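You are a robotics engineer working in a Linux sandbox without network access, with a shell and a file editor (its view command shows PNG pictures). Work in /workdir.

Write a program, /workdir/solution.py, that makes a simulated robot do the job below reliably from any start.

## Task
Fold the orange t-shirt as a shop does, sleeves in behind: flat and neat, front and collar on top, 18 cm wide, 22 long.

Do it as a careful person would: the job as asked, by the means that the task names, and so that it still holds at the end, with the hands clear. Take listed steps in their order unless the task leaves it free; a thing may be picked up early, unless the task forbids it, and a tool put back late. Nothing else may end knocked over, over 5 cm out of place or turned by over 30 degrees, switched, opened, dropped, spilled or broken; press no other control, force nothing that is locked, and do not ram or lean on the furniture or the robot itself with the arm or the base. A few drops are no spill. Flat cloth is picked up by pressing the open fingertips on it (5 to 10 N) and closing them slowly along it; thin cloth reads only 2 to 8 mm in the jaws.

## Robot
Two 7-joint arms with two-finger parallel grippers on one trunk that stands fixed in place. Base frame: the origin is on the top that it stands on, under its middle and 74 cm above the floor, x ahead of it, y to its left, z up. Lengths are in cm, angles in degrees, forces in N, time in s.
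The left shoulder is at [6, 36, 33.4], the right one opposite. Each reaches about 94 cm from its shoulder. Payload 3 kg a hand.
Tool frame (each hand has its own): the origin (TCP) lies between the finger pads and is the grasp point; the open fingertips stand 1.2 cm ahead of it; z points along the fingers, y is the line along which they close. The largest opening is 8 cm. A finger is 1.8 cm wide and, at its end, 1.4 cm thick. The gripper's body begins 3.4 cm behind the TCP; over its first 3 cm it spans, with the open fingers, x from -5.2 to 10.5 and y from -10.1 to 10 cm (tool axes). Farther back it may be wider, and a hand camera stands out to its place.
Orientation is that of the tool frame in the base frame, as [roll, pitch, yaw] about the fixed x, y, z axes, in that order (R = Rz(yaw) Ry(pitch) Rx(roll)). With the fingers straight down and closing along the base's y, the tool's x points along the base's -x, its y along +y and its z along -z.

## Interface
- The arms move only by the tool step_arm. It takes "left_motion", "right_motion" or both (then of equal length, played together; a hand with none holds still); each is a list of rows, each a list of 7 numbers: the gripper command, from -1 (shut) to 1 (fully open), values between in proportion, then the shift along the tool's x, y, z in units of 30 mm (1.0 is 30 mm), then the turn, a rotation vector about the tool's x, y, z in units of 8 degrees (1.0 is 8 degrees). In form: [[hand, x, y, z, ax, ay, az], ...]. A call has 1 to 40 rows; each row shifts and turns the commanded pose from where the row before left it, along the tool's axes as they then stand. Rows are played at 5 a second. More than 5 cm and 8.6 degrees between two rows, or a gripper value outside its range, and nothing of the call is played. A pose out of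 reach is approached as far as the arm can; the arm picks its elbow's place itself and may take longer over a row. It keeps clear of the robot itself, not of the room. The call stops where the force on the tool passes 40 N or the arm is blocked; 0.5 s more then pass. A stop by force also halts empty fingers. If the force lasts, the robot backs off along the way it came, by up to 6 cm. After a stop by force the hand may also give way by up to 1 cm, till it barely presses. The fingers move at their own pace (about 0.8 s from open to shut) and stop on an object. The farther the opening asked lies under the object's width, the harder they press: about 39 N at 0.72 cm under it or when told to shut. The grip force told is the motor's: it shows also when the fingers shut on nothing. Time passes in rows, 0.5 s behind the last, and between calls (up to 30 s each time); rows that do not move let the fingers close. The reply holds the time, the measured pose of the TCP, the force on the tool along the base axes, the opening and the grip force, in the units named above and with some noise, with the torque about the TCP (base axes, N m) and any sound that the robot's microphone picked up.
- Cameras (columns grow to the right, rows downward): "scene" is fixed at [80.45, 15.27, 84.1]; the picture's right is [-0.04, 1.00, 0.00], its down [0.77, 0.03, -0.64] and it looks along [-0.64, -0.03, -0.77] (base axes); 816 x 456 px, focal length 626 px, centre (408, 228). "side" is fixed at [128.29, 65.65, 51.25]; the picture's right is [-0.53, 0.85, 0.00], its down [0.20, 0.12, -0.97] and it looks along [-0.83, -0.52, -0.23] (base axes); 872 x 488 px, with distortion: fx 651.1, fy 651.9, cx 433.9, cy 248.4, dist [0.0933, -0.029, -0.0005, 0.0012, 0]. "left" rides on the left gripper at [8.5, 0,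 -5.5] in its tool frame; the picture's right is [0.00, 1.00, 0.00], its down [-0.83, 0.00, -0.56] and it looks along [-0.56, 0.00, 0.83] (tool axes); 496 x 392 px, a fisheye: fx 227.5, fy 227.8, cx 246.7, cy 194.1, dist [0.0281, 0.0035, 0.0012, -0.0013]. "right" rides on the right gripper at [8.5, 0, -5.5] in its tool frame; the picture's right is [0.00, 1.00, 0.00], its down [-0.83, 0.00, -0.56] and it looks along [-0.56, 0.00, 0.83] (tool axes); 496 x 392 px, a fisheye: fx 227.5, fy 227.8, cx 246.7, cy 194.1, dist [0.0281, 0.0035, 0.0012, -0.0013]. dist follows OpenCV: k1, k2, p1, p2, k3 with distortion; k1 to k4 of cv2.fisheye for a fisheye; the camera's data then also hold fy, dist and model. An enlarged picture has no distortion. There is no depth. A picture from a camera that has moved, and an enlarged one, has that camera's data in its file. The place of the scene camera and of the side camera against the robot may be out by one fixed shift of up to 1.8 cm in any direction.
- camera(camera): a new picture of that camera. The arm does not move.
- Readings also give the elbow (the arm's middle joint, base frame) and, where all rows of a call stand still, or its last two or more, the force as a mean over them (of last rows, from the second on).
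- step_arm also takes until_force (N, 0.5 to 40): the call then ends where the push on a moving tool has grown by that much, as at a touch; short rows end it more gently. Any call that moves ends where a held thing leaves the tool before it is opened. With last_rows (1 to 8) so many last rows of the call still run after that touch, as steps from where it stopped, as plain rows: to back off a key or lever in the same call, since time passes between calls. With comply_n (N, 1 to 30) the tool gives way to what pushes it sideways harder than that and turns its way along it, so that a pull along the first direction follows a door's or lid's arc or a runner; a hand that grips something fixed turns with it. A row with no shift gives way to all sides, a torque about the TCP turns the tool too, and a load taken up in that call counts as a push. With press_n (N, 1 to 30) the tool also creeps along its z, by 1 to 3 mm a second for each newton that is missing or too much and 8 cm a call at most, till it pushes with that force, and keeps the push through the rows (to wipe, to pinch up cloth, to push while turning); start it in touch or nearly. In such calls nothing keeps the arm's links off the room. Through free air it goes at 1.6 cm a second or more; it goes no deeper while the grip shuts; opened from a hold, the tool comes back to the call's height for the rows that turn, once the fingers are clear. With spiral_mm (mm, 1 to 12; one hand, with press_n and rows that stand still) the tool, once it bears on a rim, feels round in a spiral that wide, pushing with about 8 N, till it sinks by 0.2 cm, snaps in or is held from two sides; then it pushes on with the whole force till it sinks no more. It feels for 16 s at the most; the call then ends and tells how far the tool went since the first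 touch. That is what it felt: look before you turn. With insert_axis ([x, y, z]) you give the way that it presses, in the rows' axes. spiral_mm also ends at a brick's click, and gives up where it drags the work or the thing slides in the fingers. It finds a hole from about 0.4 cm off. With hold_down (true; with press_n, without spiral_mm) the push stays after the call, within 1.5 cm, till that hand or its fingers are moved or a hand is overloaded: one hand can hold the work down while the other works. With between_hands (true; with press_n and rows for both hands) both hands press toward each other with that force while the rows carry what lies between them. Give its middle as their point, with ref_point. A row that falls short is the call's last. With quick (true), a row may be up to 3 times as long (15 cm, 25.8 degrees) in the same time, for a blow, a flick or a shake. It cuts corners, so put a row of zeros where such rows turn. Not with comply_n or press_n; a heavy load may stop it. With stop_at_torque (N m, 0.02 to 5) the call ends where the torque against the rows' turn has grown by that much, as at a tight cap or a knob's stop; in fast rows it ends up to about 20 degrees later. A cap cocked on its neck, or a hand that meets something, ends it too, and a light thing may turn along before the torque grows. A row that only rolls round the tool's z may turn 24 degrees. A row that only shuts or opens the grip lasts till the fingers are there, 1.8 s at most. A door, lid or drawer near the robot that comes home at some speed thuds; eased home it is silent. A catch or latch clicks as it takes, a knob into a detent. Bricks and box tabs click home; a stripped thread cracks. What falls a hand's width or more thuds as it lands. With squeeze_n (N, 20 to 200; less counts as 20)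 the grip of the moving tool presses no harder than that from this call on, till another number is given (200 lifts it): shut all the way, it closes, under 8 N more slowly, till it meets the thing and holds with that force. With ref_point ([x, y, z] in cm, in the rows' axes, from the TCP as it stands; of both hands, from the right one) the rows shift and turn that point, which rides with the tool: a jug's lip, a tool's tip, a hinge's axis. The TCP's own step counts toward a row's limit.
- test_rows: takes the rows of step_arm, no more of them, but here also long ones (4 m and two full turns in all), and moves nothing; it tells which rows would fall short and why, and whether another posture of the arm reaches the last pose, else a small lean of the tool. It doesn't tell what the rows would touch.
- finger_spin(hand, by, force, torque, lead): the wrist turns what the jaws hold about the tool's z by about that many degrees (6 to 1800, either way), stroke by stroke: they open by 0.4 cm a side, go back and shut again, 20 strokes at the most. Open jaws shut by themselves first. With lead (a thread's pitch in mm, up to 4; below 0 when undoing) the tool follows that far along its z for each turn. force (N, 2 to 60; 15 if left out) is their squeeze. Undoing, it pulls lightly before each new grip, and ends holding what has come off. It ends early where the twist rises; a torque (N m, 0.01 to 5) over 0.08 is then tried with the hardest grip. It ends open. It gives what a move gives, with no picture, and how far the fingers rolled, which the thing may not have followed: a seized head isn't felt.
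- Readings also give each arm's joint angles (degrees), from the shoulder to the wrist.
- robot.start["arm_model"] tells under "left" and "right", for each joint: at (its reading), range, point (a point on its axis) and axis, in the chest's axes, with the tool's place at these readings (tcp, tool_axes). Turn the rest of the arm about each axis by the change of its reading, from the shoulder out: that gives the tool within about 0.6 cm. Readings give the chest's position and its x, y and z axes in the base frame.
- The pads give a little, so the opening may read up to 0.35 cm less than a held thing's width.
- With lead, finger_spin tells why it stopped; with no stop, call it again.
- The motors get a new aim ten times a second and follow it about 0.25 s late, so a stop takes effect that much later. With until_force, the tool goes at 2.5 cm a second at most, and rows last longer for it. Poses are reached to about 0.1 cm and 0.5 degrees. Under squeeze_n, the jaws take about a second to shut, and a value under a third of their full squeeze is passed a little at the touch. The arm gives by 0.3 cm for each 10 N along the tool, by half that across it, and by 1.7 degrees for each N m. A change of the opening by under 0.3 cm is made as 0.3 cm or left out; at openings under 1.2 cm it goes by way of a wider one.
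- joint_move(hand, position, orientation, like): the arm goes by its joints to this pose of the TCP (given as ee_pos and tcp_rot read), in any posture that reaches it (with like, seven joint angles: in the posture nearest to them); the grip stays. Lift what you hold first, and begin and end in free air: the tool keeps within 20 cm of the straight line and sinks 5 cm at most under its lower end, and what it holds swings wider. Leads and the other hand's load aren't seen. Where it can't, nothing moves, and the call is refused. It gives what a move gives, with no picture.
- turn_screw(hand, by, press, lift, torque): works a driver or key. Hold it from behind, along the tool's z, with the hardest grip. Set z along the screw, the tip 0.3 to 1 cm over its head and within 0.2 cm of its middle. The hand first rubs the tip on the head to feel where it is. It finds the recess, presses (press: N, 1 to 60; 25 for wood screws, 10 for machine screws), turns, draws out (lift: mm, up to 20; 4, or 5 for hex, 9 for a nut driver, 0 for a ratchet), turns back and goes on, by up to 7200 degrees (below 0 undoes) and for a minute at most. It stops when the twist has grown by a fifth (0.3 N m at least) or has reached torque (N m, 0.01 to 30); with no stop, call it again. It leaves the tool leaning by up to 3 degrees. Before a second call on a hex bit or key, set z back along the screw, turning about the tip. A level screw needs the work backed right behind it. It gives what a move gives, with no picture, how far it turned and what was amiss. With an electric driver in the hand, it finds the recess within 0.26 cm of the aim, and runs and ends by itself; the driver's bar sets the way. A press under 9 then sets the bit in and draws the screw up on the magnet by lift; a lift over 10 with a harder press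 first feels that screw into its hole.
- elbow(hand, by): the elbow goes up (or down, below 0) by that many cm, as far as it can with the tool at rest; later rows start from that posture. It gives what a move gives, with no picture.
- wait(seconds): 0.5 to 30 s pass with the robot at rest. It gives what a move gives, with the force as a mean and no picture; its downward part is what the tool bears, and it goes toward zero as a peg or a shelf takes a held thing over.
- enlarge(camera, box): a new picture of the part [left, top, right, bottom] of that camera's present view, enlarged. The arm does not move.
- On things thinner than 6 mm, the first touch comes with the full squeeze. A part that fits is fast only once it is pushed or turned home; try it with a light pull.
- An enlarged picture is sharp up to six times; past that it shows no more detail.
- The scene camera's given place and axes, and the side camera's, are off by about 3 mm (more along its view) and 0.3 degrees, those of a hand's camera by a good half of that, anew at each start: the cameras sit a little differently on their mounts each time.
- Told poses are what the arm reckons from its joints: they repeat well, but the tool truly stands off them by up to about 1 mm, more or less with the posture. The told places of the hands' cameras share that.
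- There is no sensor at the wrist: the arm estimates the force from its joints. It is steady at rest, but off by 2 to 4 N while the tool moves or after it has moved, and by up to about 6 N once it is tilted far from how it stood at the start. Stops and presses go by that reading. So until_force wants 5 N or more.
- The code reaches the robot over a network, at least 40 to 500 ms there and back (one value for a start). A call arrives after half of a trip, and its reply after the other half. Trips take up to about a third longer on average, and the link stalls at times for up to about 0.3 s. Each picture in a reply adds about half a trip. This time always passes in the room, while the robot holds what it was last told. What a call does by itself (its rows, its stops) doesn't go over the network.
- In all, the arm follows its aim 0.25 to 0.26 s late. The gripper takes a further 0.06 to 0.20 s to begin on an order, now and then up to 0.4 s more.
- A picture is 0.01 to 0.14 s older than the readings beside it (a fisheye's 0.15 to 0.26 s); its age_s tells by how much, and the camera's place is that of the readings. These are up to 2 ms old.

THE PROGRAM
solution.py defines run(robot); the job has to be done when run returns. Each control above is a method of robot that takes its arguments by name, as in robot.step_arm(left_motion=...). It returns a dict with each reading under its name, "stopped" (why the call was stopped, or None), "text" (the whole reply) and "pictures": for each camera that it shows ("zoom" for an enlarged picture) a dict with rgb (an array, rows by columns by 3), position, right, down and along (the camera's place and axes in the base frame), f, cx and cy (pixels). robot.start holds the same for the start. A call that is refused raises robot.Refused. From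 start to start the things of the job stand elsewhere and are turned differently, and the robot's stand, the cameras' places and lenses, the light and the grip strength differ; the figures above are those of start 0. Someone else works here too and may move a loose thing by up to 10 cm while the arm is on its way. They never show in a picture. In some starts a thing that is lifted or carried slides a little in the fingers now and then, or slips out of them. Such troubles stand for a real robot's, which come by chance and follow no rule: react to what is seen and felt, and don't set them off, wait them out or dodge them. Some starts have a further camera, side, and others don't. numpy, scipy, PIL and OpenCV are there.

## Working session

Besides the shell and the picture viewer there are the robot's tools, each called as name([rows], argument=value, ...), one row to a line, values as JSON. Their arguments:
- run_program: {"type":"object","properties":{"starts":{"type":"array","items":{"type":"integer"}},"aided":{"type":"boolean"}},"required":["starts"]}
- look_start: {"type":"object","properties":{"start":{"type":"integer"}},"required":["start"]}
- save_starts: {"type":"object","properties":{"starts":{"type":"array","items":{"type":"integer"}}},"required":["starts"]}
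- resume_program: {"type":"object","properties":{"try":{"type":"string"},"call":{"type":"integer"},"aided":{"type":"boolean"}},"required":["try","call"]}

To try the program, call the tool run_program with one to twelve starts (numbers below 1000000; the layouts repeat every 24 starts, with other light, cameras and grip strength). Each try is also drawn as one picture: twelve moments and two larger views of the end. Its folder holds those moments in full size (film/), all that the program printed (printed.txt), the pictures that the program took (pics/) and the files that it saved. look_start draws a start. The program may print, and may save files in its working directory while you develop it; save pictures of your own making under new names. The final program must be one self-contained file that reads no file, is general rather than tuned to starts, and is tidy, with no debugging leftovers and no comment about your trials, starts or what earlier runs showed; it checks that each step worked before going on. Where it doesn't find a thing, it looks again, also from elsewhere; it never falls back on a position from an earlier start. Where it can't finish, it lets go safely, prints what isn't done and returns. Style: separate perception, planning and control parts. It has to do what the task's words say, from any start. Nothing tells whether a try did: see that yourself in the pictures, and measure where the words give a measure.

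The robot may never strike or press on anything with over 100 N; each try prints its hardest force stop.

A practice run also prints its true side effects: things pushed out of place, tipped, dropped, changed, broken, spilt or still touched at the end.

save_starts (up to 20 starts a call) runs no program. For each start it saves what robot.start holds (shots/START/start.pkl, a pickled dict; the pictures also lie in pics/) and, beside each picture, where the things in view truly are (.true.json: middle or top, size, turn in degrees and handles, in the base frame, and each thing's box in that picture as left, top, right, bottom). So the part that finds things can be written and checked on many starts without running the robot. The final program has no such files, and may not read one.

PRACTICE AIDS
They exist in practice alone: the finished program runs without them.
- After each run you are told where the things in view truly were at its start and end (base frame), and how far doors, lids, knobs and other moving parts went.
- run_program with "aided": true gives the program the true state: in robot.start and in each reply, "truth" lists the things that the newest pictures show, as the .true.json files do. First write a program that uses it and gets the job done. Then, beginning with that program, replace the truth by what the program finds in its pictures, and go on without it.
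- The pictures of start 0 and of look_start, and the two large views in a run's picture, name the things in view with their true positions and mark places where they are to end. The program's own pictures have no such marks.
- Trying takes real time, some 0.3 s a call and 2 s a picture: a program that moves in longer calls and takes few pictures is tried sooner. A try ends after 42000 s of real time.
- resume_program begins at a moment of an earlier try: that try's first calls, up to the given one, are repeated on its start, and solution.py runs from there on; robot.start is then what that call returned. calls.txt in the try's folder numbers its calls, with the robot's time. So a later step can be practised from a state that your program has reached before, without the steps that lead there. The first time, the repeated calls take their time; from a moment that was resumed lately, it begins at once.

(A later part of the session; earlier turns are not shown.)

```bash
cd /workdir && cat src/d_shirt.py src/e_arm.py src/f_motion.py src/g_strokes.py
```

```text
HALF_SHIRT = np.array([[0, 0], [15.5, 0], [15.8, 26], [19.8, 26], [24, 34.3], [13, 40.5], [4.5, 44.3], [0, 43.6]])
SHIRT = np.vstack([HALF_SHIRT, HALF_SHIRT[::-1] * [-1, 1]])
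RIM = np.concatenate([np.linspace(a, b, int(norm(b - a)) + 1)[:-1] for a, b in zip(SHIRT, SHIRT[1:])])
HEM_WIDTH, FULL_LENGTH, STAR_HEIGHT = 31.0, 44.3, 29.5
WIDTH, LENGTH = 18.0, 22.0
HALO = 0.4  # by so much a thick packet looks larger than it is
LIKE_HEM = {"any": 8.5, "bent": -0.7, "skew": -0.37, "blunt": -13.7, "backed": 0.29, "apart": -13.1, "too long": -0.15,
            "stitched between": 5.7, "stitched at tips": -1.1, "from print": 0.17, "from far end": -0.24,
            "beside star": -0.25}
LIKE_CUFFS = {"any": 1.1, "undercut": 1.17, "backed": 0.29, "overtopped": -0.24, "apart": -12.6, "opposed": 2.2,
              "stitched between": -3.2, "beside star": -0.34}


@dataclass
class Shirt:
    """A shirt that lies spread out: the middle of its hem and the way to its collar.

    Its own coordinates are u, across it and away from the robot, and v, from the hem to the collar.
    """
    hem: np.ndarray
    up: np.ndarray

    @property
    def across(self):
        return left_of(self.up) * np.sign(left_of(self.up)[0] + 1e-9)

    def place(self, uv):
        return self.hem + np.asarray(uv, float) @ np.array([self.across, self.up])

    def local(self, xy):
        return (xy - self.hem) @ np.array([self.across, self.up]).T

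    def misfit(self, scene):
        """Mean distance between its outline and the scene's. The sleeves count less, and the hem may be turned up."""
        (u, v), points = np.abs(RIM).T, self.place(RIM)
        weights = np.select([v < 5, u > 16], [0.0, 0.4 * scene.shows(points)], 1.0)
        off = np.minimum(np.abs(lookup(scene.depth, points)), 6)
        outside = [-cv2.pointPolygonTest(np.float32(SHIRT), tuple(p), True) for p in self.local(scene.outline[::4])]
        return np.average(off, weights=weights) + np.maximum(outside, 0).mean()

    def gaps(self, scene):
        """How far the cloth falls short of the outline: at the hem, the outer side, and the top between the creases."""
        (u, v), points = RIM.T, self.place(RIM)
        short = np.maximum(-lookup(scene.depth, points), 0) * scene.shows(points)
        parts = (v < 0.5) & (np.abs(u) < 12), (v > 7) & (v < 22) & (u > 0), (v > 38) & (np.abs(u) < 11)
        return np.array([short[part].max() for part in parts])


def find_shirt(scene):
    """The pose in which a spread-out shirt has its print on the star and its outline nearest to the scene's."""
    ways, heights = toward(scene.star.point + np.arange(0, 360, 72)), STAR_HEIGHT + np.arange(-1, 1.1, 0.5)
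    poses = [Shirt(scene.star.middle - height * up, up) for up in ways for height in heights]
    return min(poses, key=lambda shirt: shirt.misfit(scene))


@dataclass
class Bounds:
    """The smallest box round a folded shirt, what part of it is cloth, and how far off its axis the star lies."""
    up: np.ndarray
    width: float
    length: float
    thickness: float
    filled: float
    off_centre: float
    summit: np.ndarray

    def __str__(self):
        return f"{self.width:.1f} cm wide, {self.length:.1f} cm long and {self.thickness:.1f} cm thick"

    def flaw_as_strip(self):
        """How far it is from a tidy shirt with its sides folded in; up to 1 will do."""
        return max(abs(self.width - WIDTH) / 2.4, (1 - self.filled) / 0.175, self.off_centre / 2.2)

    def flaw_as_packet(self):
        """How far it is from a neatly folded shirt; up to 1 will do."""
        off_size = np.abs(np.subtract([self.width, self.length], [WIDTH, LENGTH]) - HALO).max()
        return max(off_size / 1.6, (1 - self.filled) / 0.17, self.off_centre / 2.2, self.thickness / 2 - 1)


def find_bounds(scene, up):
    ways = toward(bearing(up) + np.arange(-30, 30.1, 0.5))
    sizes = np.stack([np.ptp(scene.outline @ axes.T, axis=0) + CELL for axes in (left_of(ways), ways)], 1)
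    best = np.argmin(sizes.prod(1))
    aside = (scene.outline - scene.star.middle) @ left_of(ways[best]) if scene.star else np.array([np.inf])
    mask = morph(scene.mask, cv2.MORPH_CLOSE, 1.5)
    heights, matches = height_map(scene.views, mask)
    depths = depth_map(mask)[mask]
    inner = depths > min(2.0, depths.max() / 2)
    sure = inner & (matches >= np.percentile(matches[inner], 25))
    thickness = np.percentile(heights[sure], 75)
    return Bounds(ways[best], *sizes[best], thickness, mask.sum() * CELL ** 2 / sizes[best].prod(),
                  abs(aside.max() + aside.min()) / 2, GRID[mask][sure & (heights >= thickness)])


def inward_of(scene, corners):
    normal = left_of(unit(corners[1] - corners[0]))
    return normal * np.sign(normal @ (scene.centre - corners[0]) + 1e-9)


def pair_features(scene, ends, up):
    """What the outline looks like at and between two tips. `up` is the way in which the collar is thought to lie."""
    corners, between = scene.outline[ends], scene.between(*ends)
    inward, rays = inward_of(scene, corners), unit(corners - scene.centre)
    flanks = lookup(scene.depth, corners[:, None] + np.outer([3, 6, 9], inward))
    from_print = norm(corners - GRID[scene.print].mean(0)) - 22 if scene.print.sum() > 40 else 0
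    return {"bent": np.abs(lookup(scene.depth, np.linspace(*corners, 15)[1:-1])).mean(),
            "skew": np.abs(flanks).mean(),
            "undercut": np.maximum(-flanks, 0).mean(),
            "blunt": scene.bluntness(corners, 8.0).max(),
            "backed": lookup(scene.depth, corners.mean(0) + 5 * inward),
            "overtopped": ((corners[0] - scene.outline) @ inward).max(),
            "apart": len(between) / len(scene.outline),
            "opposed": -rays[0] @ rays[1],
            "stitched between": scene.stitched[between].mean(),
            "stitched at tips": sum(scene.stitched_beside(end, 1, 7).max() for end in ends),
            "from print": np.clip(from_print, -8, 8).sum(),
            "from far end": min((corners @ up).max() - (scene.outline @ up).min(), 15) if any(up) else 10,
            "beside star": abs((scene.star.middle - corners.mean(0)) @ left_of(inward)) if scene.star else 4,
            "span": norm(corners[0] - corners[1]),
            "too long": max(norm(corners[0] - corners[1]) - HEM_WIDTH - 1, 0),
            "any": 1.0}


def odds(weights, features):
    """Logarithm of the odds that a pair of tips is what the weights describe."""
    return sum(weight * features[name] for name, weight in weights.items())
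class Arm:
    """Kinematics and bulk of one arm. All methods work on many postures at once."""

    HAND = np.array([[0, -7.8, -5.5, 3.0], [0, 7.8, -5.5, 3.0], [0, -7.8, -9.5, 3.5], [0, 7.8, -9, 3.3],
                     [0, -3.2, -7.2, 3.9], [0, 3.2, -7.2, 3.9], [-3.6, 0, -6.3, 2.9], [9.1, 0, -7, 2.6],
                     [5.5, 0, -8.7, 1.8], [-4.0, 4.3, -13.5, 3.9], [0, 0, -14, 4.8], [0, 0, -20, 4.8], [0, 0, -26, 5.0]])
    RADII = np.r_[HAND[:, 3], 6.0, 5.5, 5.5, 6.5, 6.5, 10.0, 8.0]

    def __init__(self, side, model, chest):
        self.sign = SIGN[side]
        self.start = np.radians(model["at"])
        self.points = np.array(model["point"]) + chest
        self.axes = unit(model["axis"])
        self.skew = [np.cross(np.eye(3), a) for a in self.axes]
        self.tcp = np.array(model["tcp"]) + chest
        self.tool = Rot.from_matrix(np.array(model["tool_axes"]).T).as_matrix()
        self.base = self.points[0, :2]

    def forward(self, q):
        """TCP, tool orientation, and a point and the direction of each joint axis."""
        rot, shift, points, axes = np.tile(np.eye(3), (len(q), 1, 1)), 0.0, [], []
        for axis, skew, point, angle in zip(self.axes, self.skew, self.points, (q - self.start).T[..., None, None]):
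            points.append(rot @ point + shift)
            axes.append(rot @ axis)
            rot = rot @ (np.eye(3) + np.sin(angle) * skew + (1 - np.cos(angle)) * (skew @ skew))
            shift = points[-1] - rot @ point
        return rot @ self.tcp + shift, rot @ self.tool, np.stack(points, 1), np.stack(axes, 1)

    def follow(self, q, pos, rot):
        """One step of least joint motion toward the poses, which is how the arm picks its posture."""
        tcp, tool, points, axes = self.forward(q)
        jac = np.concatenate([np.cross(axes, tcp[:, None] - points) / 100, axes], -1)
        twist = np.cross(tool, rot, axis=1).sum(-1) / 2
        error = np.concatenate([(pos - tcp) / 100, twist], -1)[..., None]
        step = (jac @ np.linalg.solve(np.swapaxes(jac, 1, 2) @ jac + 2e-5 * np.eye(6), error))[..., 0]
        return q + step / np.maximum(norm(step) / 0.7, 1)[:, None]

    def spheres(self, q):
        """TCP and the centres of the spheres that cover hand, forearm and upper arm."""
        tcp, tool, points, axes = self.forward(q)
        hand = tcp[:, None] + (self.HAND[:, :3] * [1, self.sign, 1]) @ np.swapaxes(tool, 1, 2)
        shoulder, elbow, wrist, aside = points[:, 1], points[:, 3], points[:, 5], -self.sign * axes[:, 5]
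        back = axes[:, 4] * np.sign(((elbow - wrist) * axes[:, 4]).sum(-1, keepdims=True))
        links = [wrist, wrist + 7.5 * aside, wrist + 7 * aside + 10 * back, wrist + 3 * aside + 19 * back,
                 wrist + 29 * back, elbow, (shoulder + points[:, 2]) / 2]
        return tcp, np.concatenate([hand, np.stack(links, 1)], 1)




TIP_AHEAD = 1.2
FINGERS_DOWN = np.diag([-1.0, 1.0, -1.0])


@dataclass
class Key:
    """A place that the fingertips pass, with the wished heading and lean of the hand there.

    `lean` points from the tips to the wrist, in degrees. `slack` tells how far place, heading and lean
    may cheaply differ from the wish. A `level` key keeps both fingertips at one height, a `tied` key
    keeps the orientation of the key before it, and `back` draws the hand back along its fingers.
    The search begins at the lean `guess`, where there is one.
    """
    tip: np.ndarray
    heading: float = 0.0
    lean: tuple = (0.0, 0.0)
    slack: tuple = (0.0, 25.0, 20.0)
    level: bool = False
    tied: bool = False
    back: float = 0.0
    guess: tuple = (np.nan, np.nan)


def orientation(angles):
    """Tool orientations for rows of heading and lean, in degrees."""
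    heading, x, y = np.moveaxis(np.radians(angles), -1, 0)
    return turn(np.stack([-y, x, 0 * x], -1)) @ turn(heading[..., None] * UP) @ FINGERS_DOWN


def angles_of(rot, near):
    """Heading and lean of a tool orientation, with the heading taken next to `near`."""
    wrist = -rot[:, 2]
    lean = unit(wrist[:2]) * np.arccos(np.clip(wrist[2], -1, 1))
    upright = turn([lean[1], -lean[0], 0]) @ rot
    return np.r_[near + wrap(bearing(-upright[:, 0]) - near), np.degrees(lean)]


def tool_pose(state):
    """TCP and orientation for states made of the fingertips' place, heading and lean."""
    rot = orientation(state[..., 3:])
    return state[..., :3] - TIP_AHEAD * rot[..., 2], rot


@dataclass
class Motion:
    """The states of both hands at the keys, with the plan's cost and its worst breach of a margin."""
    states: dict
    cost: float
    breach: float

    @property
    def safe(self):
        return self.breach < 1.0


class MotionPlanner:
    """Bends the hands' orientations along given keys till both arms keep clear of everything."""

    FIXED = np.array([[0, 0, 3, 5.4], [5, 0, 11, 3.8], [-1, 0, 11, 4.0]]
                     + [[2.6 - 0.26 * z, 0, z, 3.0] for z in range(18, 75, 7)]
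                     + [[6, 36 * s, z, r] for s in (1, -1) for z, r in ((3, 10.0), (12, 11.0), (21, 11.0), (32, 15.0))])
    WALLS = (-25.0, 63.5)
    MARGIN = 2.0
    JOINT_MARGIN = np.radians(8.0)
    EASY = np.radians([[-150, 150], [-66, 95], [-150, 150], [38, 173], [-140, 140], [7, 172], [-204, 114]])

    def __init__(self, arms):
        self.arms = arms

    def plan(self, joints, states, keys, rounds=12):
        """Gauss-Newton descent on the deviations from the wishes, from the given joints and hand states."""
        wish = np.array([[np.r_[k.tip, k.heading, k.lean] for k in keys[s]] for s in SIDES])
        slack = np.array([[np.repeat(k.slack, (3, 1, 2)) * (not k.tied) for k in keys[s]] for s in SIDES])
        free = np.flatnonzero(slack)
        start = np.array([states[s] for s in SIDES])
        spans = np.abs(np.diff(self._states(wish[None], start, keys)[0], axis=1))
        steps = np.ceil((spans / [7, 7, 7, 22, 15, 15]).max((0, 2)) + 1e-6).astype(int)
        x, best = self._first_guess(wish, keys).ravel()[free] / slack.ravel()[free], None
        for stride in np.linspace(1.0, 0.4, rounds):
            off = np.zeros((len(free) + 1, slack.size))
            off[:, free] = x + np.vstack([np.zeros(len(free)), 0.01 * np.eye(len(free))])
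            deviation = off.reshape(-1, *slack.shape) * slack
            path = self._states(wish + deviation, start, keys)
            breach = self._breaches(joints, path, steps)
            swing = np.diff(path[..., 3:], axis=2) - np.diff(self._states(wish[None], start, keys)[..., 3:], axis=2)
            terms = np.hstack([off[:, free], swing.reshape(len(off), -1) / 25, 3 * breach])
            cost = (terms[0] ** 2).sum()
            if best and cost > best.cost:
                x = best_x + 0.35 * (x - best_x)
                continue
            best, best_x = Motion(dict(zip(SIDES, path[0, :, 1:])), cost, breach[0].max()), x
            jac = (terms[1:] - terms[0]) / 0.01
            step = -np.linalg.solve(jac @ jac.T + 0.5 * np.eye(len(x)), jac @ terms[0])
            if np.abs(step).max(initial=0) < 0.05:
                break
            x = x + step * min(1.0, stride / np.abs(step).max())
        return best

    def _first_guess(self, wish, keys):
        """Near its own base a hand has to lean away from it, and far from it toward it."""
        away = wish[..., :2] - np.array([self.arms[s].base for s in SIDES])[:, None]
        lacking = 2.0 * (36 - norm(away)) - (wish[..., 4:] * unit(away)).sum(-1)
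        guess = np.zeros_like(wish)
        outward = np.clip(lacking, 0, 50) * np.clip(1.4 - wish[..., 2] / 55, 0, 1)
        inward = np.clip(2.5 * (np.hypot(norm(away), wish[..., 2] - 10) - 72), 0, 40)
        given = np.array([[k.guess for k in keys[s]] for s in SIDES]) - wish[..., 4:]
        guess[..., 4:] = np.where(np.isnan(given), unit(away) * (outward - inward)[..., None], given)
        return guess

    @staticmethod
    def _states(values, start, keys):
        path = np.concatenate([np.broadcast_to(start[:, None], (len(values), 2, 1, 6)), values], 2)
        for hand, side in zip(np.moveaxis(path, 0, 2), SIDES):
            for before, state, key in zip(hand, hand[1:], keys[side]):
                if key.tied:
                    state[:, 3:] = before[:, 3:]
                if key.level:
                    along = toward(state[:, 3])
                    state[:, 4:] = along * (along * state[:, 4:]).sum(-1, keepdims=True)
                if key.back:
                    state[:, :3] -= key.back * orientation(state[:, 3:])[..., 2]
        return path

    def _breaches(self, joints, path, steps):
        """How much of each margin the arms use up on their way: 0 is none, 1 is all."""
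        dense = np.concatenate([np.linspace(path[:, :, i], path[:, :, i + 1], n + 1)[1:] for i, n in enumerate(steps)])
        found, balls = zip(*(self.sweep(s, joints[s], hand) for s, hand in zip(SIDES, np.moveaxis(dense, 2, 0))))
        found = np.dstack([*found, self.mutual(*balls)])
        return np.moveaxis(found, 0, 1)[:, found.any(1) | (np.arange(found.shape[2]) == 0)]

    def sweep(self, side, joints, paths):
        """Breaches and sphere centres of one arm along many paths of hand states, by step and path."""
        arm, q, postures = self.arms[side], np.tile(joints, (paths.shape[1], 1)), []
        places, rots = tool_pose(paths)
        for pos, rot in zip(places, rots):
            q = arm.follow(arm.follow(q, pos, rot), pos, rot)
            postures.append(q)
        q = np.concatenate(postures)
        tcp, centres = arm.spheres(q)
        outer, radii = centres[:, :-2], Arm.RADII
        gaps = [self._gaps(outer, self.FIXED[:, :3], self.FIXED[:, 3]) - radii[:-2],
                np.minimum(centres[..., 0] - self.WALLS[0], self.WALLS[1] - centres[..., 0]) - radii,
                outer[..., 2] - radii[:-2] + 0.5]
        found = np.hstack([1 - np.hstack(gaps) / self.MARGIN, norm(tcp - places.reshape(-1, 3))[:, None] - 0.3,
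                           (np.abs(np.sin(q[:, 1:2]) * np.sin(q[:, 2:3])) - 0.3) / 0.4,
                           1 - np.minimum(q - self.EASY[:, 0], self.EASY[:, 1] - q) / self.JOINT_MARGIN])
        return np.maximum(found, 0).reshape(*paths.shape[:2], -1), centres.reshape(*paths.shape[:2], -1, 3)

    def mutual(self, left, right):
        """Breaches of the margin between the two arms, from their sphere centres."""
        return np.maximum(1 - (self._gaps(left, right, Arm.RADII) - Arm.RADII - 0.8) / self.MARGIN, 0)

    @staticmethod
    def _gaps(points, centres, radii):
        """Distance from each point to the nearest of the spheres."""
        square = ((points ** 2).sum(-1)[..., None] + (centres ** 2).sum(-1)[..., None, :]
                  - 2 * points @ np.swapaxes(centres, -1, -2))
        return (np.sqrt(np.abs(square)) - radii).min(-1)


HOLD = np.array([33.0, 0.0, 46.0])
INSET = 0.9
AROUND = np.mgrid[-6:6.1:CELL, -6:6.1:CELL].reshape(2, -1).T
WIDE_OPEN = 8.0
SECOND_CHOICE = 50.0


@dataclass
class Pinch:
    """Where to pinch up the cloth, along which line the fingers close, and how much cloth they take between them."""
    closing: np.ndarray
    bite: float
    thickness: float = 0.0
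    lean: tuple = (0.0, 0.0)
    point: np.ndarray = None
    opening: float = 0.0
    cost: float = 0.0

    def gathers(self, direction):
        """How much cloth the closing fingers draw in from that direction."""
        return self.bite / 2 * abs(self.closing @ direction)


@dataclass
class Via:
    """Where the pinches are carried, one row each, how the hands lean there, and how far they may twist the cloth."""
    tips: np.ndarray
    lean: tuple = (0.0, 0.0)
    twist: float = 25.0


def pinches_on(scene, tip, like, turns, offsets=AROUND, inset=INSET):
    """Pinches as near to `tip` as both fingers stand on cloth: `like`, turned by each angle at its cost."""
    near = tip + offsets
    for angle, cost in turns.items():
        closing = toward(bearing(like.closing) + angle)
        fingers = near[:, None] + np.outer([-0.5, 0, 0.5], closing) * like.bite
        points = near[(np.minimum(lookup(scene.depth, fingers), scene.edge - fingers[..., 0]) >= inset).all(1)]
        if len(points):
            point = points[np.argmin(norm(points - tip))]
            yield replace(like, point=point, closing=closing, opening=like.bite, cost=cost + norm(point - tip) ** 2 / 2)


def pinches_astride(scene, tip, like):
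    """Pinches in which the fingers stand on the table on either side of a corner, and so take all its layers."""
    ring = toward(np.arange(0, 360, 6))
    bisector = bearing(np.clip(lookup(scene.depth, tip + 2.8 * ring) + 0.5, 0, 1) @ ring)
    ahead, aside = np.mgrid[-1.5:5:0.1, -4.5:4.51:0.1]
    for angle in (0, 17, -17, 32, -32):
        inward = toward(bisector + angle)
        cloth = lookup(scene.depth, tip + ahead[..., None] * inward + aside[..., None] * left_of(inward)) > 0
        depths, widths = ahead[:, 0] - ahead[cloth].min(), 0.1 * cloth.sum(1)
        row = np.argmax((depths > 1.0) & (widths > like.bite) | (depths > 0.7 * like.bite))
        taken = aside[cloth & (ahead < ahead[row, 0] + 0.7)]
        if len(taken) and np.ptp(taken) + 0.6 < WIDE_OPEN and widths[row] > 1:
            point = tip + ahead[row, 0] * inward + (taken.min() + taken.max()) / 2 * left_of(inward)
            opening = min(np.ptp(taken) + 1.4, WIDE_OPEN)
            cost = angle ** 2 / 70 + 3 * max(opening - like.bite - 2.2, 0) ** 2
            if point[0] + abs(inward[1]) * opening / 2 < scene.edge - 0.5:
                yield Pinch(left_of(inward), widths[row], 0.0, like.lean, point, opening, cost)


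def spot_at(scene, tip, like, turns, misses):
    """The ways to pinch the cloth at a tip. After a miss the fingers take more cloth, and in the other way."""
    like = replace(like, bite=like.bite + 0.5 * min(misses, 3))
    kinds = [pinches_astride(scene, tip, like), pinches_on(scene, tip, like, turns)]
    first, second = kinds[::-1] if misses % 2 else kinds
    return [*first, *(replace(pinch, cost=pinch.cost + SECOND_CHOICE) for pinch in second)]


def pair(middle, twist, width):
    """Left and right hand's tips for a pair that is turned by `twist` from lying along y."""
    half = at(toward(90 + twist), 0) * width / 2
    return np.array([middle + half, middle - half])


def span(pinches):
    """Length of the cloth that is left between two pinches once they are shut."""
    line = pinches[0].point - pinches[1].point
    return norm(line) - 0.5 * sum(p.gathers(unit(line)) for p in pinches)


def hoist(pinches, middle, twist):
    """Lift the cloth by the left and the right pinch till it hangs at `middle` with that twist."""
    left, right = (p.point for p in pinches)
    start, first_twist = (left + right) / 2, wrap(bearing(left - right) - 90)
    halfway = np.maximum((start + middle[:2]) / 2, [30, -99])
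    stages = (at(start, 6), first_twist), (at(halfway, 28), (first_twist + twist) / 2), (middle, twist)
    return [Via(pair(*stage, span(pinches))) for stage in stages]


def lay(start, end, twist, width, hang, last_lean=10.0):
    """Lower the hanging cloth while drawing it from start to end, so that it comes to lie behind the hands."""
    way, room = unit(end - start), norm(end - start)
    stages = ((0, hang + 3, 0), (0.04, hang, 0), (0.21, 0.84 * hang, 0), (0.56, 0.5 * hang, 5),
              (0.9, 4.5, last_lean / 2), (1, 1.4, last_lean))
    vias = []
    for part, z, lean in stages:
        # A steep descent at the end would let the cloth buckle out beyond it, over the table's edge.
        farthest = np.clip(room - 0.45 * (z - 4.5), 0, room)
        ahead = min(part * max(room, 1.05 * hang), farthest)
        vias.append(Via(pair(at(start + ahead * way, z), twist, width), lean * way))
    return vias


def sweep(pinches, end, way, stages, stretch):
    """Lift the cloth and take it through stages, each a distance along `way` from `end`, a height and a lean."""
    points, leans = np.array([p.point for p in pinches]), np.array([p.lean for p in pinches])
    line = points[0] - points[1]
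    twist = bearing(way) + 180 * (left_of(way) @ line < 0)
    return [Via(np.column_stack([points, [4.0, 4.0]]), leans, 15.0)] + [
        Via(pair(at(end + ahead * way, z), twist, norm(line) + stretch), leans + lean * way, 15.0) for ahead, z, lean in stages]


def last_way(route):
    return unit((route[-1].tips - route[-4].tips).mean(0)[:2])
```

```bash
cd /workdir && cat src/h_steps.py src/i_control.py
```

```text
HANG = 43.0
NARROW, WIDEST_ALONG_Y, WIDEST = 24.0, 33.0, 42.5
HEAPED, BUNCHED, OPEN = 450, 650, 800
HEAP_BITE, HEM_BITE, RIDGE_BITE, MIDDLE_BITE = 2.8, 2.8, 3.6, 5.5
RIDGE, RIDGE_INSET, RIDGE_STRETCH, PANEL = WIDTH / 2 - 0.7, 1.3, 1.0, WIDTH - 1.2
COLLAR_HALF, MIDDLE_INSET, MIDDLE_STRETCH, HEM_CLEAR = LENGTH + 0.3, 2.8, -1.0, -1.5
SQUARELY = {0: 0, 20: 8, -20: 8, 40: 32, -40: 32}
ANY_WAY = dict.fromkeys((0, 45, 90, 135), 0)
ROUGHLY = {0: 0, 35: 6, -35: 6, 70: 20, -70: 20}


@dataclass
class LastLay:
    """What is known from laying the shirt down: the way the hands went, where they let go, and which face is up.

    `by_hem` counts how many times in a row it has hung by its hem.
    """
    way: tuple = (0.0, 0.0)
    held: tuple = ()
    by_hem: int = 0
    face_up: bool = None

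    @property
    def up(self):
        return np.multiply(self.way, -1 if self.by_hem else 1)

    def hung_by(self, points):
        return len(self.held) > 0 and all(norm(points - place).min() < 8 for place in self.held)


@dataclass
class Corners:
    """Two places to hang the shirt by, the way from them into the cloth, and which face is thought to be up."""
    points: np.ndarray
    spots: list
    inward: np.ndarray
    face_up: bool
    of_hem: bool

    def widest(self, pinches):
        """How far apart the hands may draw these pinches."""
        missing = max(HEM_WIDTH - norm(np.subtract(*self.points)), 0)
        return span(pinches) + missing + 0.5 if self.of_hem else WIDEST

    def faces_robot(self, pinches):
        """Whether the shirt's front faces the robot when it hangs from the left and the right pinch."""
        return (left_of(pinches[0].point - pinches[1].point) @ self.inward > 0) == self.face_up

    def twist(self, pinches, way):
        """The twist of the hands with which a lay along `way` leaves the shirt face up."""
        return 90 if self.faces_robot(pinches) == (way[1] > 0) else -90


def heap_spot(scene, tip, misses):
    like = Pinch(unit(scene.centre - tip), HEAP_BITE, 0.8 if scene.area < 400 else 0.3)
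    return spot_at(scene, tip, like, ANY_WAY, misses)


def corners_at(scene, ends, last, misses, of_hem=False):
    points = scene.outline[ends]
    inward = inward_of(scene, points)
    spots = [spot_at(scene, point, Pinch(inward, HEM_BITE, 0.2), ROUGHLY, misses) if of_hem
             else heap_spot(scene, point, misses) for point in points]
    face_up = scene.face_up or scene.area < HEAPED if last.face_up is None else last.face_up
    return Corners(points, spots, inward, face_up, of_hem)


def corner_choices(scene, last, misses):
    """Pairs of corners, best first.

    Hanging by the cuffs squares the shirt up, and hanging by the hem then lays it flat, so the two take turns.
    Of a bunched shirt, the tip that hung lowest is a true corner, and makes a new pair with another.
    """
    tips = scene.tips()
    pairs = [([a, b], pair_features(scene, [a, b], last.up)) for a, b in itertools.combinations(tips, 2)
             if norm(scene.outline[a] - scene.outline[b]) > 14]
    if scene.area > HEAPED and last.by_hem <= (0 if scene.face_up else 1):
        hems = [(odds(LIKE_HEM, features), ends) for ends, features in pairs if features["span"] > 16.5]
        for chance, ends in sorted(hems, reverse=True)[:2]:
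            if chance > -1:
                yield corners_at(scene, ends, last, misses, of_hem=True)
    if last.by_hem:
        tops = [np.argmax(scene.outline @ (aside + 0.6 * last.up)) for aside in (left_of(last.up), -left_of(last.up))]
        yield corners_at(scene, tops, last, misses)

    def promise(ends, features):
        chance = odds(LIKE_CUFFS, features)
        if len(last.held) and not last.by_hem and scene.area < BUNCHED and tips[np.argmin(scene.outline[tips] @ last.way)] in ends:
            chance = max(chance, odds(LIKE_HEM, features) + 2.5) + 3
        return chance - 5 * last.hung_by(scene.outline[ends])

    for ends, _ in sorted(pairs, key=lambda pair: -promise(*pair))[:5]:
        yield corners_at(scene, ends, last, misses)


def lane(edge):
    """How far ahead of the robot the shirt is laid."""
    return np.clip(edge - 19.5, 24.5, 29.0)


def lays_along_y(corners, pinches, width, edge, squareness=1.0):
    """Lays along the front of the robot, best first, each with its twist."""
    ways = []
    for out, before, beyond in ((0, 24.5, 22.0), (2.5, 23.0, 22.0)):
        for way in (1, -1):
            start, end = np.array([[lane(edge) + out, -way * before], [lane(edge + 2.5), way * beyond]])
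            twist = squareness * corners.twist(pinches, end - start)
            ways.append((lay(start, end, twist, width, HANG, 30.0 if corners.of_hem else 10.0), twist))
    return ways


def lays_along_x(width, edge):
    """Lays away from the robot, for a hold that is too wide to be laid along its front."""
    return [lay(np.array([x, 0.0]), np.array([min(edge - 5.0, x + 33), 0.0]), 0, width, 36)
            for x in (12.5, 14.5, 17.5, 20.5)]


def hangs(corners, pinches, edge):
    """Routes that hang the shirt from its pinched corners and lay it down, at about the width it is likely to have."""
    if span(pinches) > WIDEST_ALONG_Y and not corners.of_hem:
        return [hoist(pinches, HOLD, 0) + lays_along_x(span(pinches), edge)[2]]
    ways = lays_along_y(corners, pinches, max(span(pinches), NARROW), edge)
    if corners.of_hem:
        return [hoist(pinches, route[0].tips.mean(0), twist) + route[1:] for route, twist in ways]
    return [hoist(pinches, HOLD, 0) + route for route, _ in ways]


def lays(corners, pinches, tips, width, edge):
    """Routes, best first, that lay the shirt down from where it hangs, once its width is known."""
    routes = [route for route, _ in lays_along_y(corners, pinches, width, edge) if width < WIDEST_ALONG_Y]
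    if corners.of_hem:
        routes = sorted(routes, key=lambda route: norm(route[0].tips - tips).sum())[:3]
    if width > NARROW:
        return routes + lays_along_x(width, edge)
    return routes + [route for part in (0.5, 0) for route, _ in lays_along_y(corners, pinches, width, edge, part)[:2]]


def trails(pinches, edge):
    """Routes on which one hand draws a heap out along the front of the robot."""
    stages = (-18, 40), (0, 21), (18, 3)
    return [[Via(np.array([tip])) for tip in (at(pinches[0].point, 6), *([lane(edge), way * y, z] for y, z in stages))]
            for way in (1, -1)]


def crease_spot(scene, start, way, like, inset):
    """Pinches across a crease that runs from `start` along `way`, where it first meets the cloth."""
    found = pinches_on(scene, start, like, SQUARELY, np.outer(np.arange(0, 16, CELL), way), inset)
    return [replace(pinch, cost=pinch.cost - norm(pinch.point - start) ** 2 / 2) for pinch in found]


def sides_under(scene, shirt, misses):
    """Spots and routes that hang the shirt by its outer crease and lay it down on its two sides."""
    like = Pinch(shirt.across, RIDGE_BITE + 0.5 * misses, 0.2)
    spots = [crease_spot(scene, shirt.place([RIDGE, v]), way, like, RIDGE_INSET)
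             for v, way in ((-2, shirt.up), (FULL_LENGTH + 2, -shirt.up))]
    end = np.array([min(scene.edge - 4.5, 42), 0])
    stages = ((-3, 24, 0), (0, 36, 0), (-0.5, 31.5, 0), (-9.5, 23.5, 0), (-PANEL - 3.7, PANEL, 0),
              (0.5 - PANEL, PANEL, 0), (-9.3, 7.3, 0), (-6, 3, 5), (0, 2.2, 15))
    return spots, lambda pinches: [sweep(pinches, end, toward(0), stages, RIDGE_STRETCH)]


def hem_under(scene, up, misses):
    """Spots and routes that hang the strip by its middle and lay its collar half down on its hem half."""
    v = (scene.outline - scene.centre) @ up
    middle, hang = scene.centre + (v.max() - COLLAR_HALF) * up, np.ptp(v) - COLLAR_HALF + HEM_CLEAR
    likes = [(way, Pinch(up, MIDDLE_BITE + 0.5 * misses, 0.5, -25 * way)) for way in (left_of(up), -left_of(up))]
    spots = [[replace(pinch, cost=pinch.cost + 15 * less) for less in (0, 0.7, 1.4)
              for pinch in crease_spot(scene, middle - 15 * way, way, like, MIDDLE_INSET - less)] for way, like in likes]
    stages = (-hang / 2, hang / 2 + 2, 0), (1.5 - hang, hang, 0), (-hang / 2, hang / 2, 0), (-5, 5, 10), (-1, 3.2, 20)
    return spots, lambda pinches: [sweep(pinches, (pinches[0].point + pinches[1].point) / 2, -up, stages, MIDDLE_STRETCH)]


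LOOK = {s: np.array([33.0, 15 * SIGN[s], 35.0, -90 * SIGN[s], 0.0, 0.0]) for s in SIDES}
RISE = np.r_[UP, 0, 0, 0]
SHUT, EMPTY = 0.0, 0.1
FINGER_WIDTH, FINGER_THICKNESS = 1.8, 1.4
ARM_GIVE = 0.02
ON_TABLE, OFF_TABLE = 0.08, 0.45
RANK_COST = 25.0
MOST_CHOICES = 16
RELAXED = 0.97


@dataclass
class Reach:
    """Which hands take which pinches, and how they get there."""
    sides: tuple
    pinches: list
    route: list
    motion: Motion


class Hands:
    """Moves both hands and checks from the readings that they did as told."""

    def __init__(self, robot):
        self.robot = robot
        chest = np.array(robot.start["chest position"])
        self.arms = {s: Arm(s, robot.start["arm_model"][s], chest) for s in SIDES}
        self.planner = MotionPlanner(self.arms)
        self.opening = {s: WIDE_OPEN for s in SIDES}
        self.states = {s: LOOK[s] / 2 for s in SIDES}
        self.holding = ()
        self._read(robot.start)

    def _read(self, reply):
        self.reply = reply
        self.joints = {s: np.radians(reply[s + "_joint angles"]) for s in SIDES}
        for s in SIDES:
            rot = Rot.from_euler("xyz", reply[s + "_tcp_rot"], degrees=True).as_matrix()
            self.states[s] = np.r_[reply[s + "_ee_pos"] + TIP_AHEAD * rot[:, 2], angles_of(rot, self.states[s][3])]

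    def _step(self, paths, **options):
        """One call that takes the hands through the given states, a row for each."""
        motions = {}
        for s, path in paths.items():
            pos, rot = tool_pose(np.vstack([self.states[s], path]))
            moves = np.stack([np.diff(pos, axis=0) / 3, np.degrees(turn_between(rot[:-1], rot[1:])) / 8], 1)
            grip = np.full(len(path), self.opening[s] / 4 - 1)
            motions[s + "_motion"] = np.column_stack([grip, (moves @ rot[:-1]).reshape(-1, 6)]).tolist()
        try:
            reply = self.robot.step_arm(**motions, **options)
        except self.robot.Refused as refusal:
            raise Trouble(f"a move was refused: {refusal}") from refusal
        aims = {**self.states, **{s: np.array(path[-1]) for s, path in paths.items()}}
        self.states = {s: (self.states[s] + aims[s]) / 2 for s in SIDES}
        self._read(reply)
        if reply["stopped"]:
            return reply["stopped"]
        if any(norm(self.states[s][:3] - aims[s][:3]) > 1.5 for s in SIDES):
            return "an arm fell short of its goal"
        self.states = aims
        return None

    def _play(self, states, pace=4.5):
        """Pass through the states at `pace` cm a row."""
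        corners = np.array([np.vstack([self.states[s], states[s]]) for s in states])
        pos, _ = tool_pose(corners)
        turns = norm(np.diff(corners[..., 3:], axis=1))
        spans = np.maximum(norm(np.diff(pos, axis=1)) / pace, turns / 7.2).max(0)
        rows = np.concatenate([np.linspace(corners[:, i], corners[:, i + 1], int(np.ceil(n + 1e-6)) + 1)[1:]
                               for i, n in enumerate(spans)])
        for part in np.array_split(rows, -(-len(rows) // 40)):
            stopped = self._step(dict(zip(states, np.swapaxes(part, 0, 1))))
            if stopped:
                raise Trouble(stopped)

    def _plan(self, keys, rounds=12):
        """Plan for the hands that have keys; a hand without any gets out of the way."""
        count = len(next(iter(keys.values())))
        aside = {s: [Key(np.array([40, 33 * SIGN[s], 40]), LOOK[s][3], slack=(10, 0, 0))] * count for s in SIDES}
        return self.planner.plan(self.joints, self.states, {**aside, **keys}, rounds)

    def tips(self):
        return np.array([self.states[s][:3] for s in self.holding])

    def _views(self, sides):
        return [View(self.robot.camera(camera=s)["pictures"][s]) for s in sides]

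    def close_up(self, views, points):
        """An enlarged picture of these points of the table, by the hand whose view shows them better."""
        def worth(side):
            view, raised = views[SIDES.index(side)], np.column_stack([points, np.zeros(len(points))])
            return 40 * (view.project(raised)[1] & ~view.behind_gripper(raised)).mean() - norm(raised - view.pos).mean()

        side = max(SIDES, key=worth)
        whole = views[SIDES.index(side)]
        try:
            return View(self.robot.enlarge(camera=side, box=whole.box(points, 5.0))["pictures"]["zoom"], whole)
        except self.robot.Refused:
            return whole

    def look(self, shift=(0, 0)):
        """Take the empty hands above the table and return what their cameras see."""
        if any(norm(self.states[s] - LOOK[s]) > 2 for s in SIDES):
            self.opening = {s: WIDE_OPEN for s in SIDES}
            halfway = {s: (self.states[s] + LOOK[s]) / 2 for s in SIDES}
            motion = self._plan({s: [Key(h[:3] + [3, 0, 3], h[3], h[4:], (8, 40, 25)),
                                     Key(LOOK[s][:3], LOOK[s][3], slack=(0, 0, 0))] for s, h in halfway.items()})
            raised = {s: [np.r_[at(state, max(state[2], 18)), state[3:]]] for s, state in self.states.items()}
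            with contextlib.suppress(Trouble):
                self._play(motion.states if motion.breach < 1.5 else raised)
            self._settle_postures()
        if any(shift):
            self._play({s: [LOOK[s] + np.r_[shift, 0, 0, 0, 0]] for s in SIDES})
        return self._views(SIDES)

    def _settle_postures(self):
        """Take an arm to its looking pose by its joints, if it is not there with its elbow on top."""
        for s in SIDES + SIDES[:1]:
            if abs(self.joints[s][2]) > np.radians(10) or norm(self.states[s][:3] - LOOK[s][:3]) > 2:
                pos, rot = tool_pose(LOOK[s])
                q = np.radians([[40, -25, 0, 135, 0, 65, -50]])
                for _ in range(30):
                    q = self.arms[s].follow(q * (np.arange(7) != 2), pos[None], rot[None])
                euler = Rot.from_matrix(rot).as_euler("xyz", degrees=True)
                with contextlib.suppress(self.robot.Refused):
                    self._read(self.robot.joint_move(hand=s, position=pos.tolist(), orientation=euler.tolist(),
                                                     like=np.degrees(q[0]).tolist()))
                    self.states[s][3] = LOOK[s][3] + wrap(self.states[s][3] - LOOK[s][3])

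    @staticmethod
    def _carry_keys(headings, tips, vias):
        """Keys for hands that hold cloth at `tips`; two hands turn with the line between them."""
        lines = np.unwrap([bearing(t[0] - t[-1]) for t in [tips] + [v.tips for v in vias]], period=360)
        return {s: [Key(v.tips[i], headings[s] + line - lines[0], np.broadcast_to(v.lean, (2, 2))[i], (0, v.twist, 20))
                    for v, line in zip(vias, lines[1:])] for i, s in enumerate(headings)}

    def _approach(self, side, pinch, state):
        tip, heading, now = state[:3], state[3], self.states[side]
        return [Key((tip + now[:3]) / 2 + 4 * UP, (heading + now[3]) / 2, slack=(8, 60, 30), guess=state[4:] / 2),
                Key(tip, heading, pinch.lean, (0, 5, 20), level=True, back=8, guess=state[4:]),
                Key(tip, tied=True, back=1.3)]

    def _stances(self, side, spot):
        """The pinches of a spot with the states in which one hand can take them, their costs and the arm's spheres."""
        pinches, states = [], []
        for pinch, flip, lean in itertools.product(spot, (0, 180), range(-52, 53, 13)):
            middle = bearing(pinch.point - self.arms[side].base) - 45 * SIGN[side]
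            heading = middle + wrap(bearing(pinch.closing) + 90 + flip - middle)
            pinches.append(pinch)
            states.append(np.r_[pinch.point, CLOTH_LEVEL, heading, lean * toward(heading)])
        pinches, states = np.array(pinches), np.array(states)
        breaches, balls = self.planner.sweep(side, self.joints[side], np.linspace(self.states[side], states, 12)[1:])
        costs = [p.cost + 4 * (norm(state[4:] - p.lean) / 20) ** 2 for p, state in zip(pinches, states)]
        free = breaches[-1].max(1) < 1
        return pinches[free], states[free], (costs + 25 * (breaches[-1] ** 2).sum(1))[free], balls[-1, free]

    def _choices(self, sides, spots):
        """The cheapest ways for these hands to stand on their spots together, no two of them with like headings."""
        pinches, states, costs, balls = zip(*map(self._stances, sides, spots))
        total = sum(np.ix_(*costs))
        if len(sides) == 2 and total.size:
            breaches = self.planner.mutual(balls[0][:, None], balls[1][None])
            total = np.where(breaches.max(-1) < 1.3, total + 25 * (breaches ** 2).sum(-1), np.inf)
        for _ in range(MOST_CHOICES):
            if not np.isfinite(total).any():
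                return
            picks = np.unravel_index(np.argmin(total), total.shape)
            taken = [p[i] for p, i in zip(pinches, picks)]
            yield total[picks], sides, taken, [self._approach(s, p, st[i]) for s, p, st, i in zip(sides, taken, states, picks)]
            total[np.ix_(*(np.abs(st[:, 3] - st[i, 3]) < 12 for st, i in zip(states, picks)))] = np.inf

    def reach(self, spots, routes):
        """The best safe way to pinch the spots, one hand for each, and carry them along a route; or None.

        `routes` gives the routes, best first, for the pinches in the order left hand, right hand.
        """
        if len(spots) == 1:
            shares = [((s,), spots) for s in SIDES]
        else:
            shares = [(SIDES, (a, b)) for a, b in (spots, spots[::-1])
                      if norm(a[0].point - b[0].point) > 7 and unit(a[0].point - b[0].point)[1] > -0.6]
        choices = sorted((choice for share in shares for choice in self._choices(*share)), key=lambda choice: choice[0])
        found = []
        for estimate, sides, pinches, keys in choices:
            for rank, route in enumerate(routes(pinches)):
                if len(found) > 3 or any(cost < estimate + RANK_COST * rank for cost, _ in found):
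                    break
                onward = self._carry_keys({s: k[1].heading for s, k in zip(sides, keys)}, [p.point for p in pinches], route)
                for s, k in zip(sides, keys):
                    for key in onward[s][:3]:
                        if norm(key.tip - k[1].tip) < 9:
                            key.guess = k[1].guess
                motion = self._plan({s: k + onward[s] for s, k in zip(sides, keys)})
                if motion.safe:
                    cost = motion.cost + RANK_COST * rank + sum(p.cost for p in pinches)
                    found.append((cost, Reach(sides, pinches, route, motion)))
        return min(found, key=lambda way: way[0])[1] if found else None

    def hover(self, reach):
        """Take the open fingers above their spots and return what their cameras see there."""
        self.opening.update({s: p.opening for s, p in zip(reach.sides, reach.pinches)})
        self._play({s: states[:2] for s, states in reach.motion.states.items()})
        return self._views(reach.sides)

    def press(self, reach):
        """Lower the fingertips step by step till they bear on the cloth or the table."""
        self.holding = reach.sides
        states = np.array([reach.motion.states[s][2] for s in self.holding])
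        lean = np.radians(norm(states[:, 4:]))
        to_lowest_edge = unit(states[:, 4:]) * (FINGER_WIDTH / 2 * np.cos(lean) * np.minimum(lean / 0.2, 1))[:, None]
        states[:, :2] = [p.point for p in reach.pinches] - to_lowest_edge
        floor = FINGER_WIDTH / 2 * np.sin(lean) + ON_TABLE
        states[:, 2] = floor + [p.thickness for p in reach.pinches]
        idle = self._pushes()
        self._touch({s: [reach.motion.states[s][2] + p.thickness * RISE, *(state + np.outer([0.45, 0.2, 0], RISE))]
                     for s, p, state in zip(self.holding, reach.pinches, states)})
        for _ in range(6):
            pushes = self._pushes() - idle
            change = np.select([pushes < 4.0, pushes < 6.5, pushes > 15], [-0.45, -0.12, (pushes - 10) * ARM_GIVE])
            heights = np.maximum(states[:, 2] + change, floor)
            if np.abs(heights - states[:, 2]).max() < 0.05:
                return
            states[:, 2] = heights
            self._touch({s: [state] for s, state in zip(self.holding, states)})

    def _touch(self, states):
        """Go down through the states; a stop by force just short of the last one is the touch that was sought."""
        try:
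            self._play(states, pace=2.4)
        except Trouble:
            if any(norm(self.states[s][:3] - path[-1][:3]) > 0.8 for s, path in states.items()):
                raise

    def close(self):
        """Close the fingers along the cloth and lift it a little; close higher where it pushes back too hard."""
        self.opening.update({s: SHUT for s in self.holding})
        for rise in (0.0, 0.25, 0.25):
            if not self._step({s: self.states[s] + np.outer([rise, rise, 0.9], RISE) for s in self.holding}):
                return self._check_hold()
        raise Trouble("the fingers do not close")

    def _pushes(self):
        return np.array([self.reply[s + "_wrist_force"][2] for s in self.holding])

    def _check_hold(self):
        if "left the tool" in str(self.reply["stopped"]) or any(self.reply[s + "_grip_width"] < EMPTY for s in self.holding):
            raise Lost("there is no cloth between the fingers")

    def way(self, routes):
        """The first route along which the hands can safely take what they hold, with its motion."""
        tried = []
        for route in routes:
            motion = self._plan(self._carry_keys({s: self.states[s][3] for s in self.holding}, self.tips(), route))
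            tried.append((route, motion))
            if motion.safe:
                break
        route, motion = min(tried, key=lambda way: way[1].breach)
        if motion.breach > 1.4:
            raise Trouble("there is no safe way on")
        return route, motion

    def carry(self, motion, part=slice(None), pace=4.5):
        self._play({s: states[part] for s, states in motion.states.items()}, pace)
        self._check_hold()

    def raise_elbows(self):
        for s in SIDES:
            if abs(np.sin(self.joints[s][1]) * np.sin(self.joints[s][2])) > 0.2:
                with contextlib.suppress(self.robot.Refused):
                    self._read(self.robot.elbow(hand=s, by=10))

    def stretch(self, limit, pace):
        """Draw the hands apart. Returns the width at which the cloth is just taut, or the limit if that comes first."""
        left, right = self.tips()
        room = max((limit - norm(left - right)) / 2, 0.1)
        steps = np.linspace(0, room, min(int(room / pace) + 2, 41))[1:, None]
        apart = steps * np.r_[unit(left - right), 0, 0, 0]
        taut = self._step({s: self.states[s] + SIGN[s] * apart for s in SIDES}, until_force=5)
        self._check_hold()
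        return RELAXED * float(norm(np.subtract(*self.tips()))) if taut else limit

    def release(self, opening, away=(0.0, 0.0), rise=0.0):
        """Let go and draw the fingers out of the cloth."""
        sides, self.holding = self.holding, ()
        self.opening.update({s: opening for s in sides})
        self._step({s: [self._off_table(self.states[s], opening)] for s in sides})
        keys = {s: [Key(self.states[s][:3] + at(away, rise), tied=True),
                    Key(self.states[s][:3] + at(away, rise + 3), self.states[s][3], self.states[s][4:], (1.5, 10, 15), back=4)]
                for s in sides}
        motion = self._plan(keys, rounds=5)
        if motion.breach > 1.4:
            motion = self._plan({s: [Key(self.states[s][:3], tied=True, back=6)] for s in sides}, rounds=3)
        with contextlib.suppress(Trouble):
            self._play(motion.states, pace=3.5)

    @staticmethod
    def _off_table(state, opening):
        """The state, raised if the lower finger would scrape the table at that opening."""
        dip = np.abs(orientation(state[3:])[2, :2]) @ [FINGER_WIDTH / 2, opening / 2 + FINGER_THICKNESS]
        return state + max(dip + OFF_TABLE - state[2], 0) * RISE

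    def put_down(self, edge):
        """After a failed step: lower whatever is held onto the middle of the table, and let go."""
        if self.holding and self.tips()[:, 2].max() > 20:
            self.holding = tuple(s for s in self.holding if self.reply[s + "_grip_width"] >= EMPTY)
            if self.holding:
                tips, middle = self.tips(), np.array([min(edge - 17, 30), 0, 6])
                lowered = [tips - tips.mean(0) + middle]
                lowered += [pair(middle, twist, min(norm(tips[0] - tips[-1]), 25))[:len(tips)] for twist in (0, 45, -45)]
                lowered.sort(key=lambda low: low[:, 0].max() > edge - 9)
                with contextlib.suppress(Trouble):
                    self.carry(self.way([[Via(low + 25 * UP), Via(low)] for low in lowered])[1])
        if self.holding:
            self.release(4.0)
```

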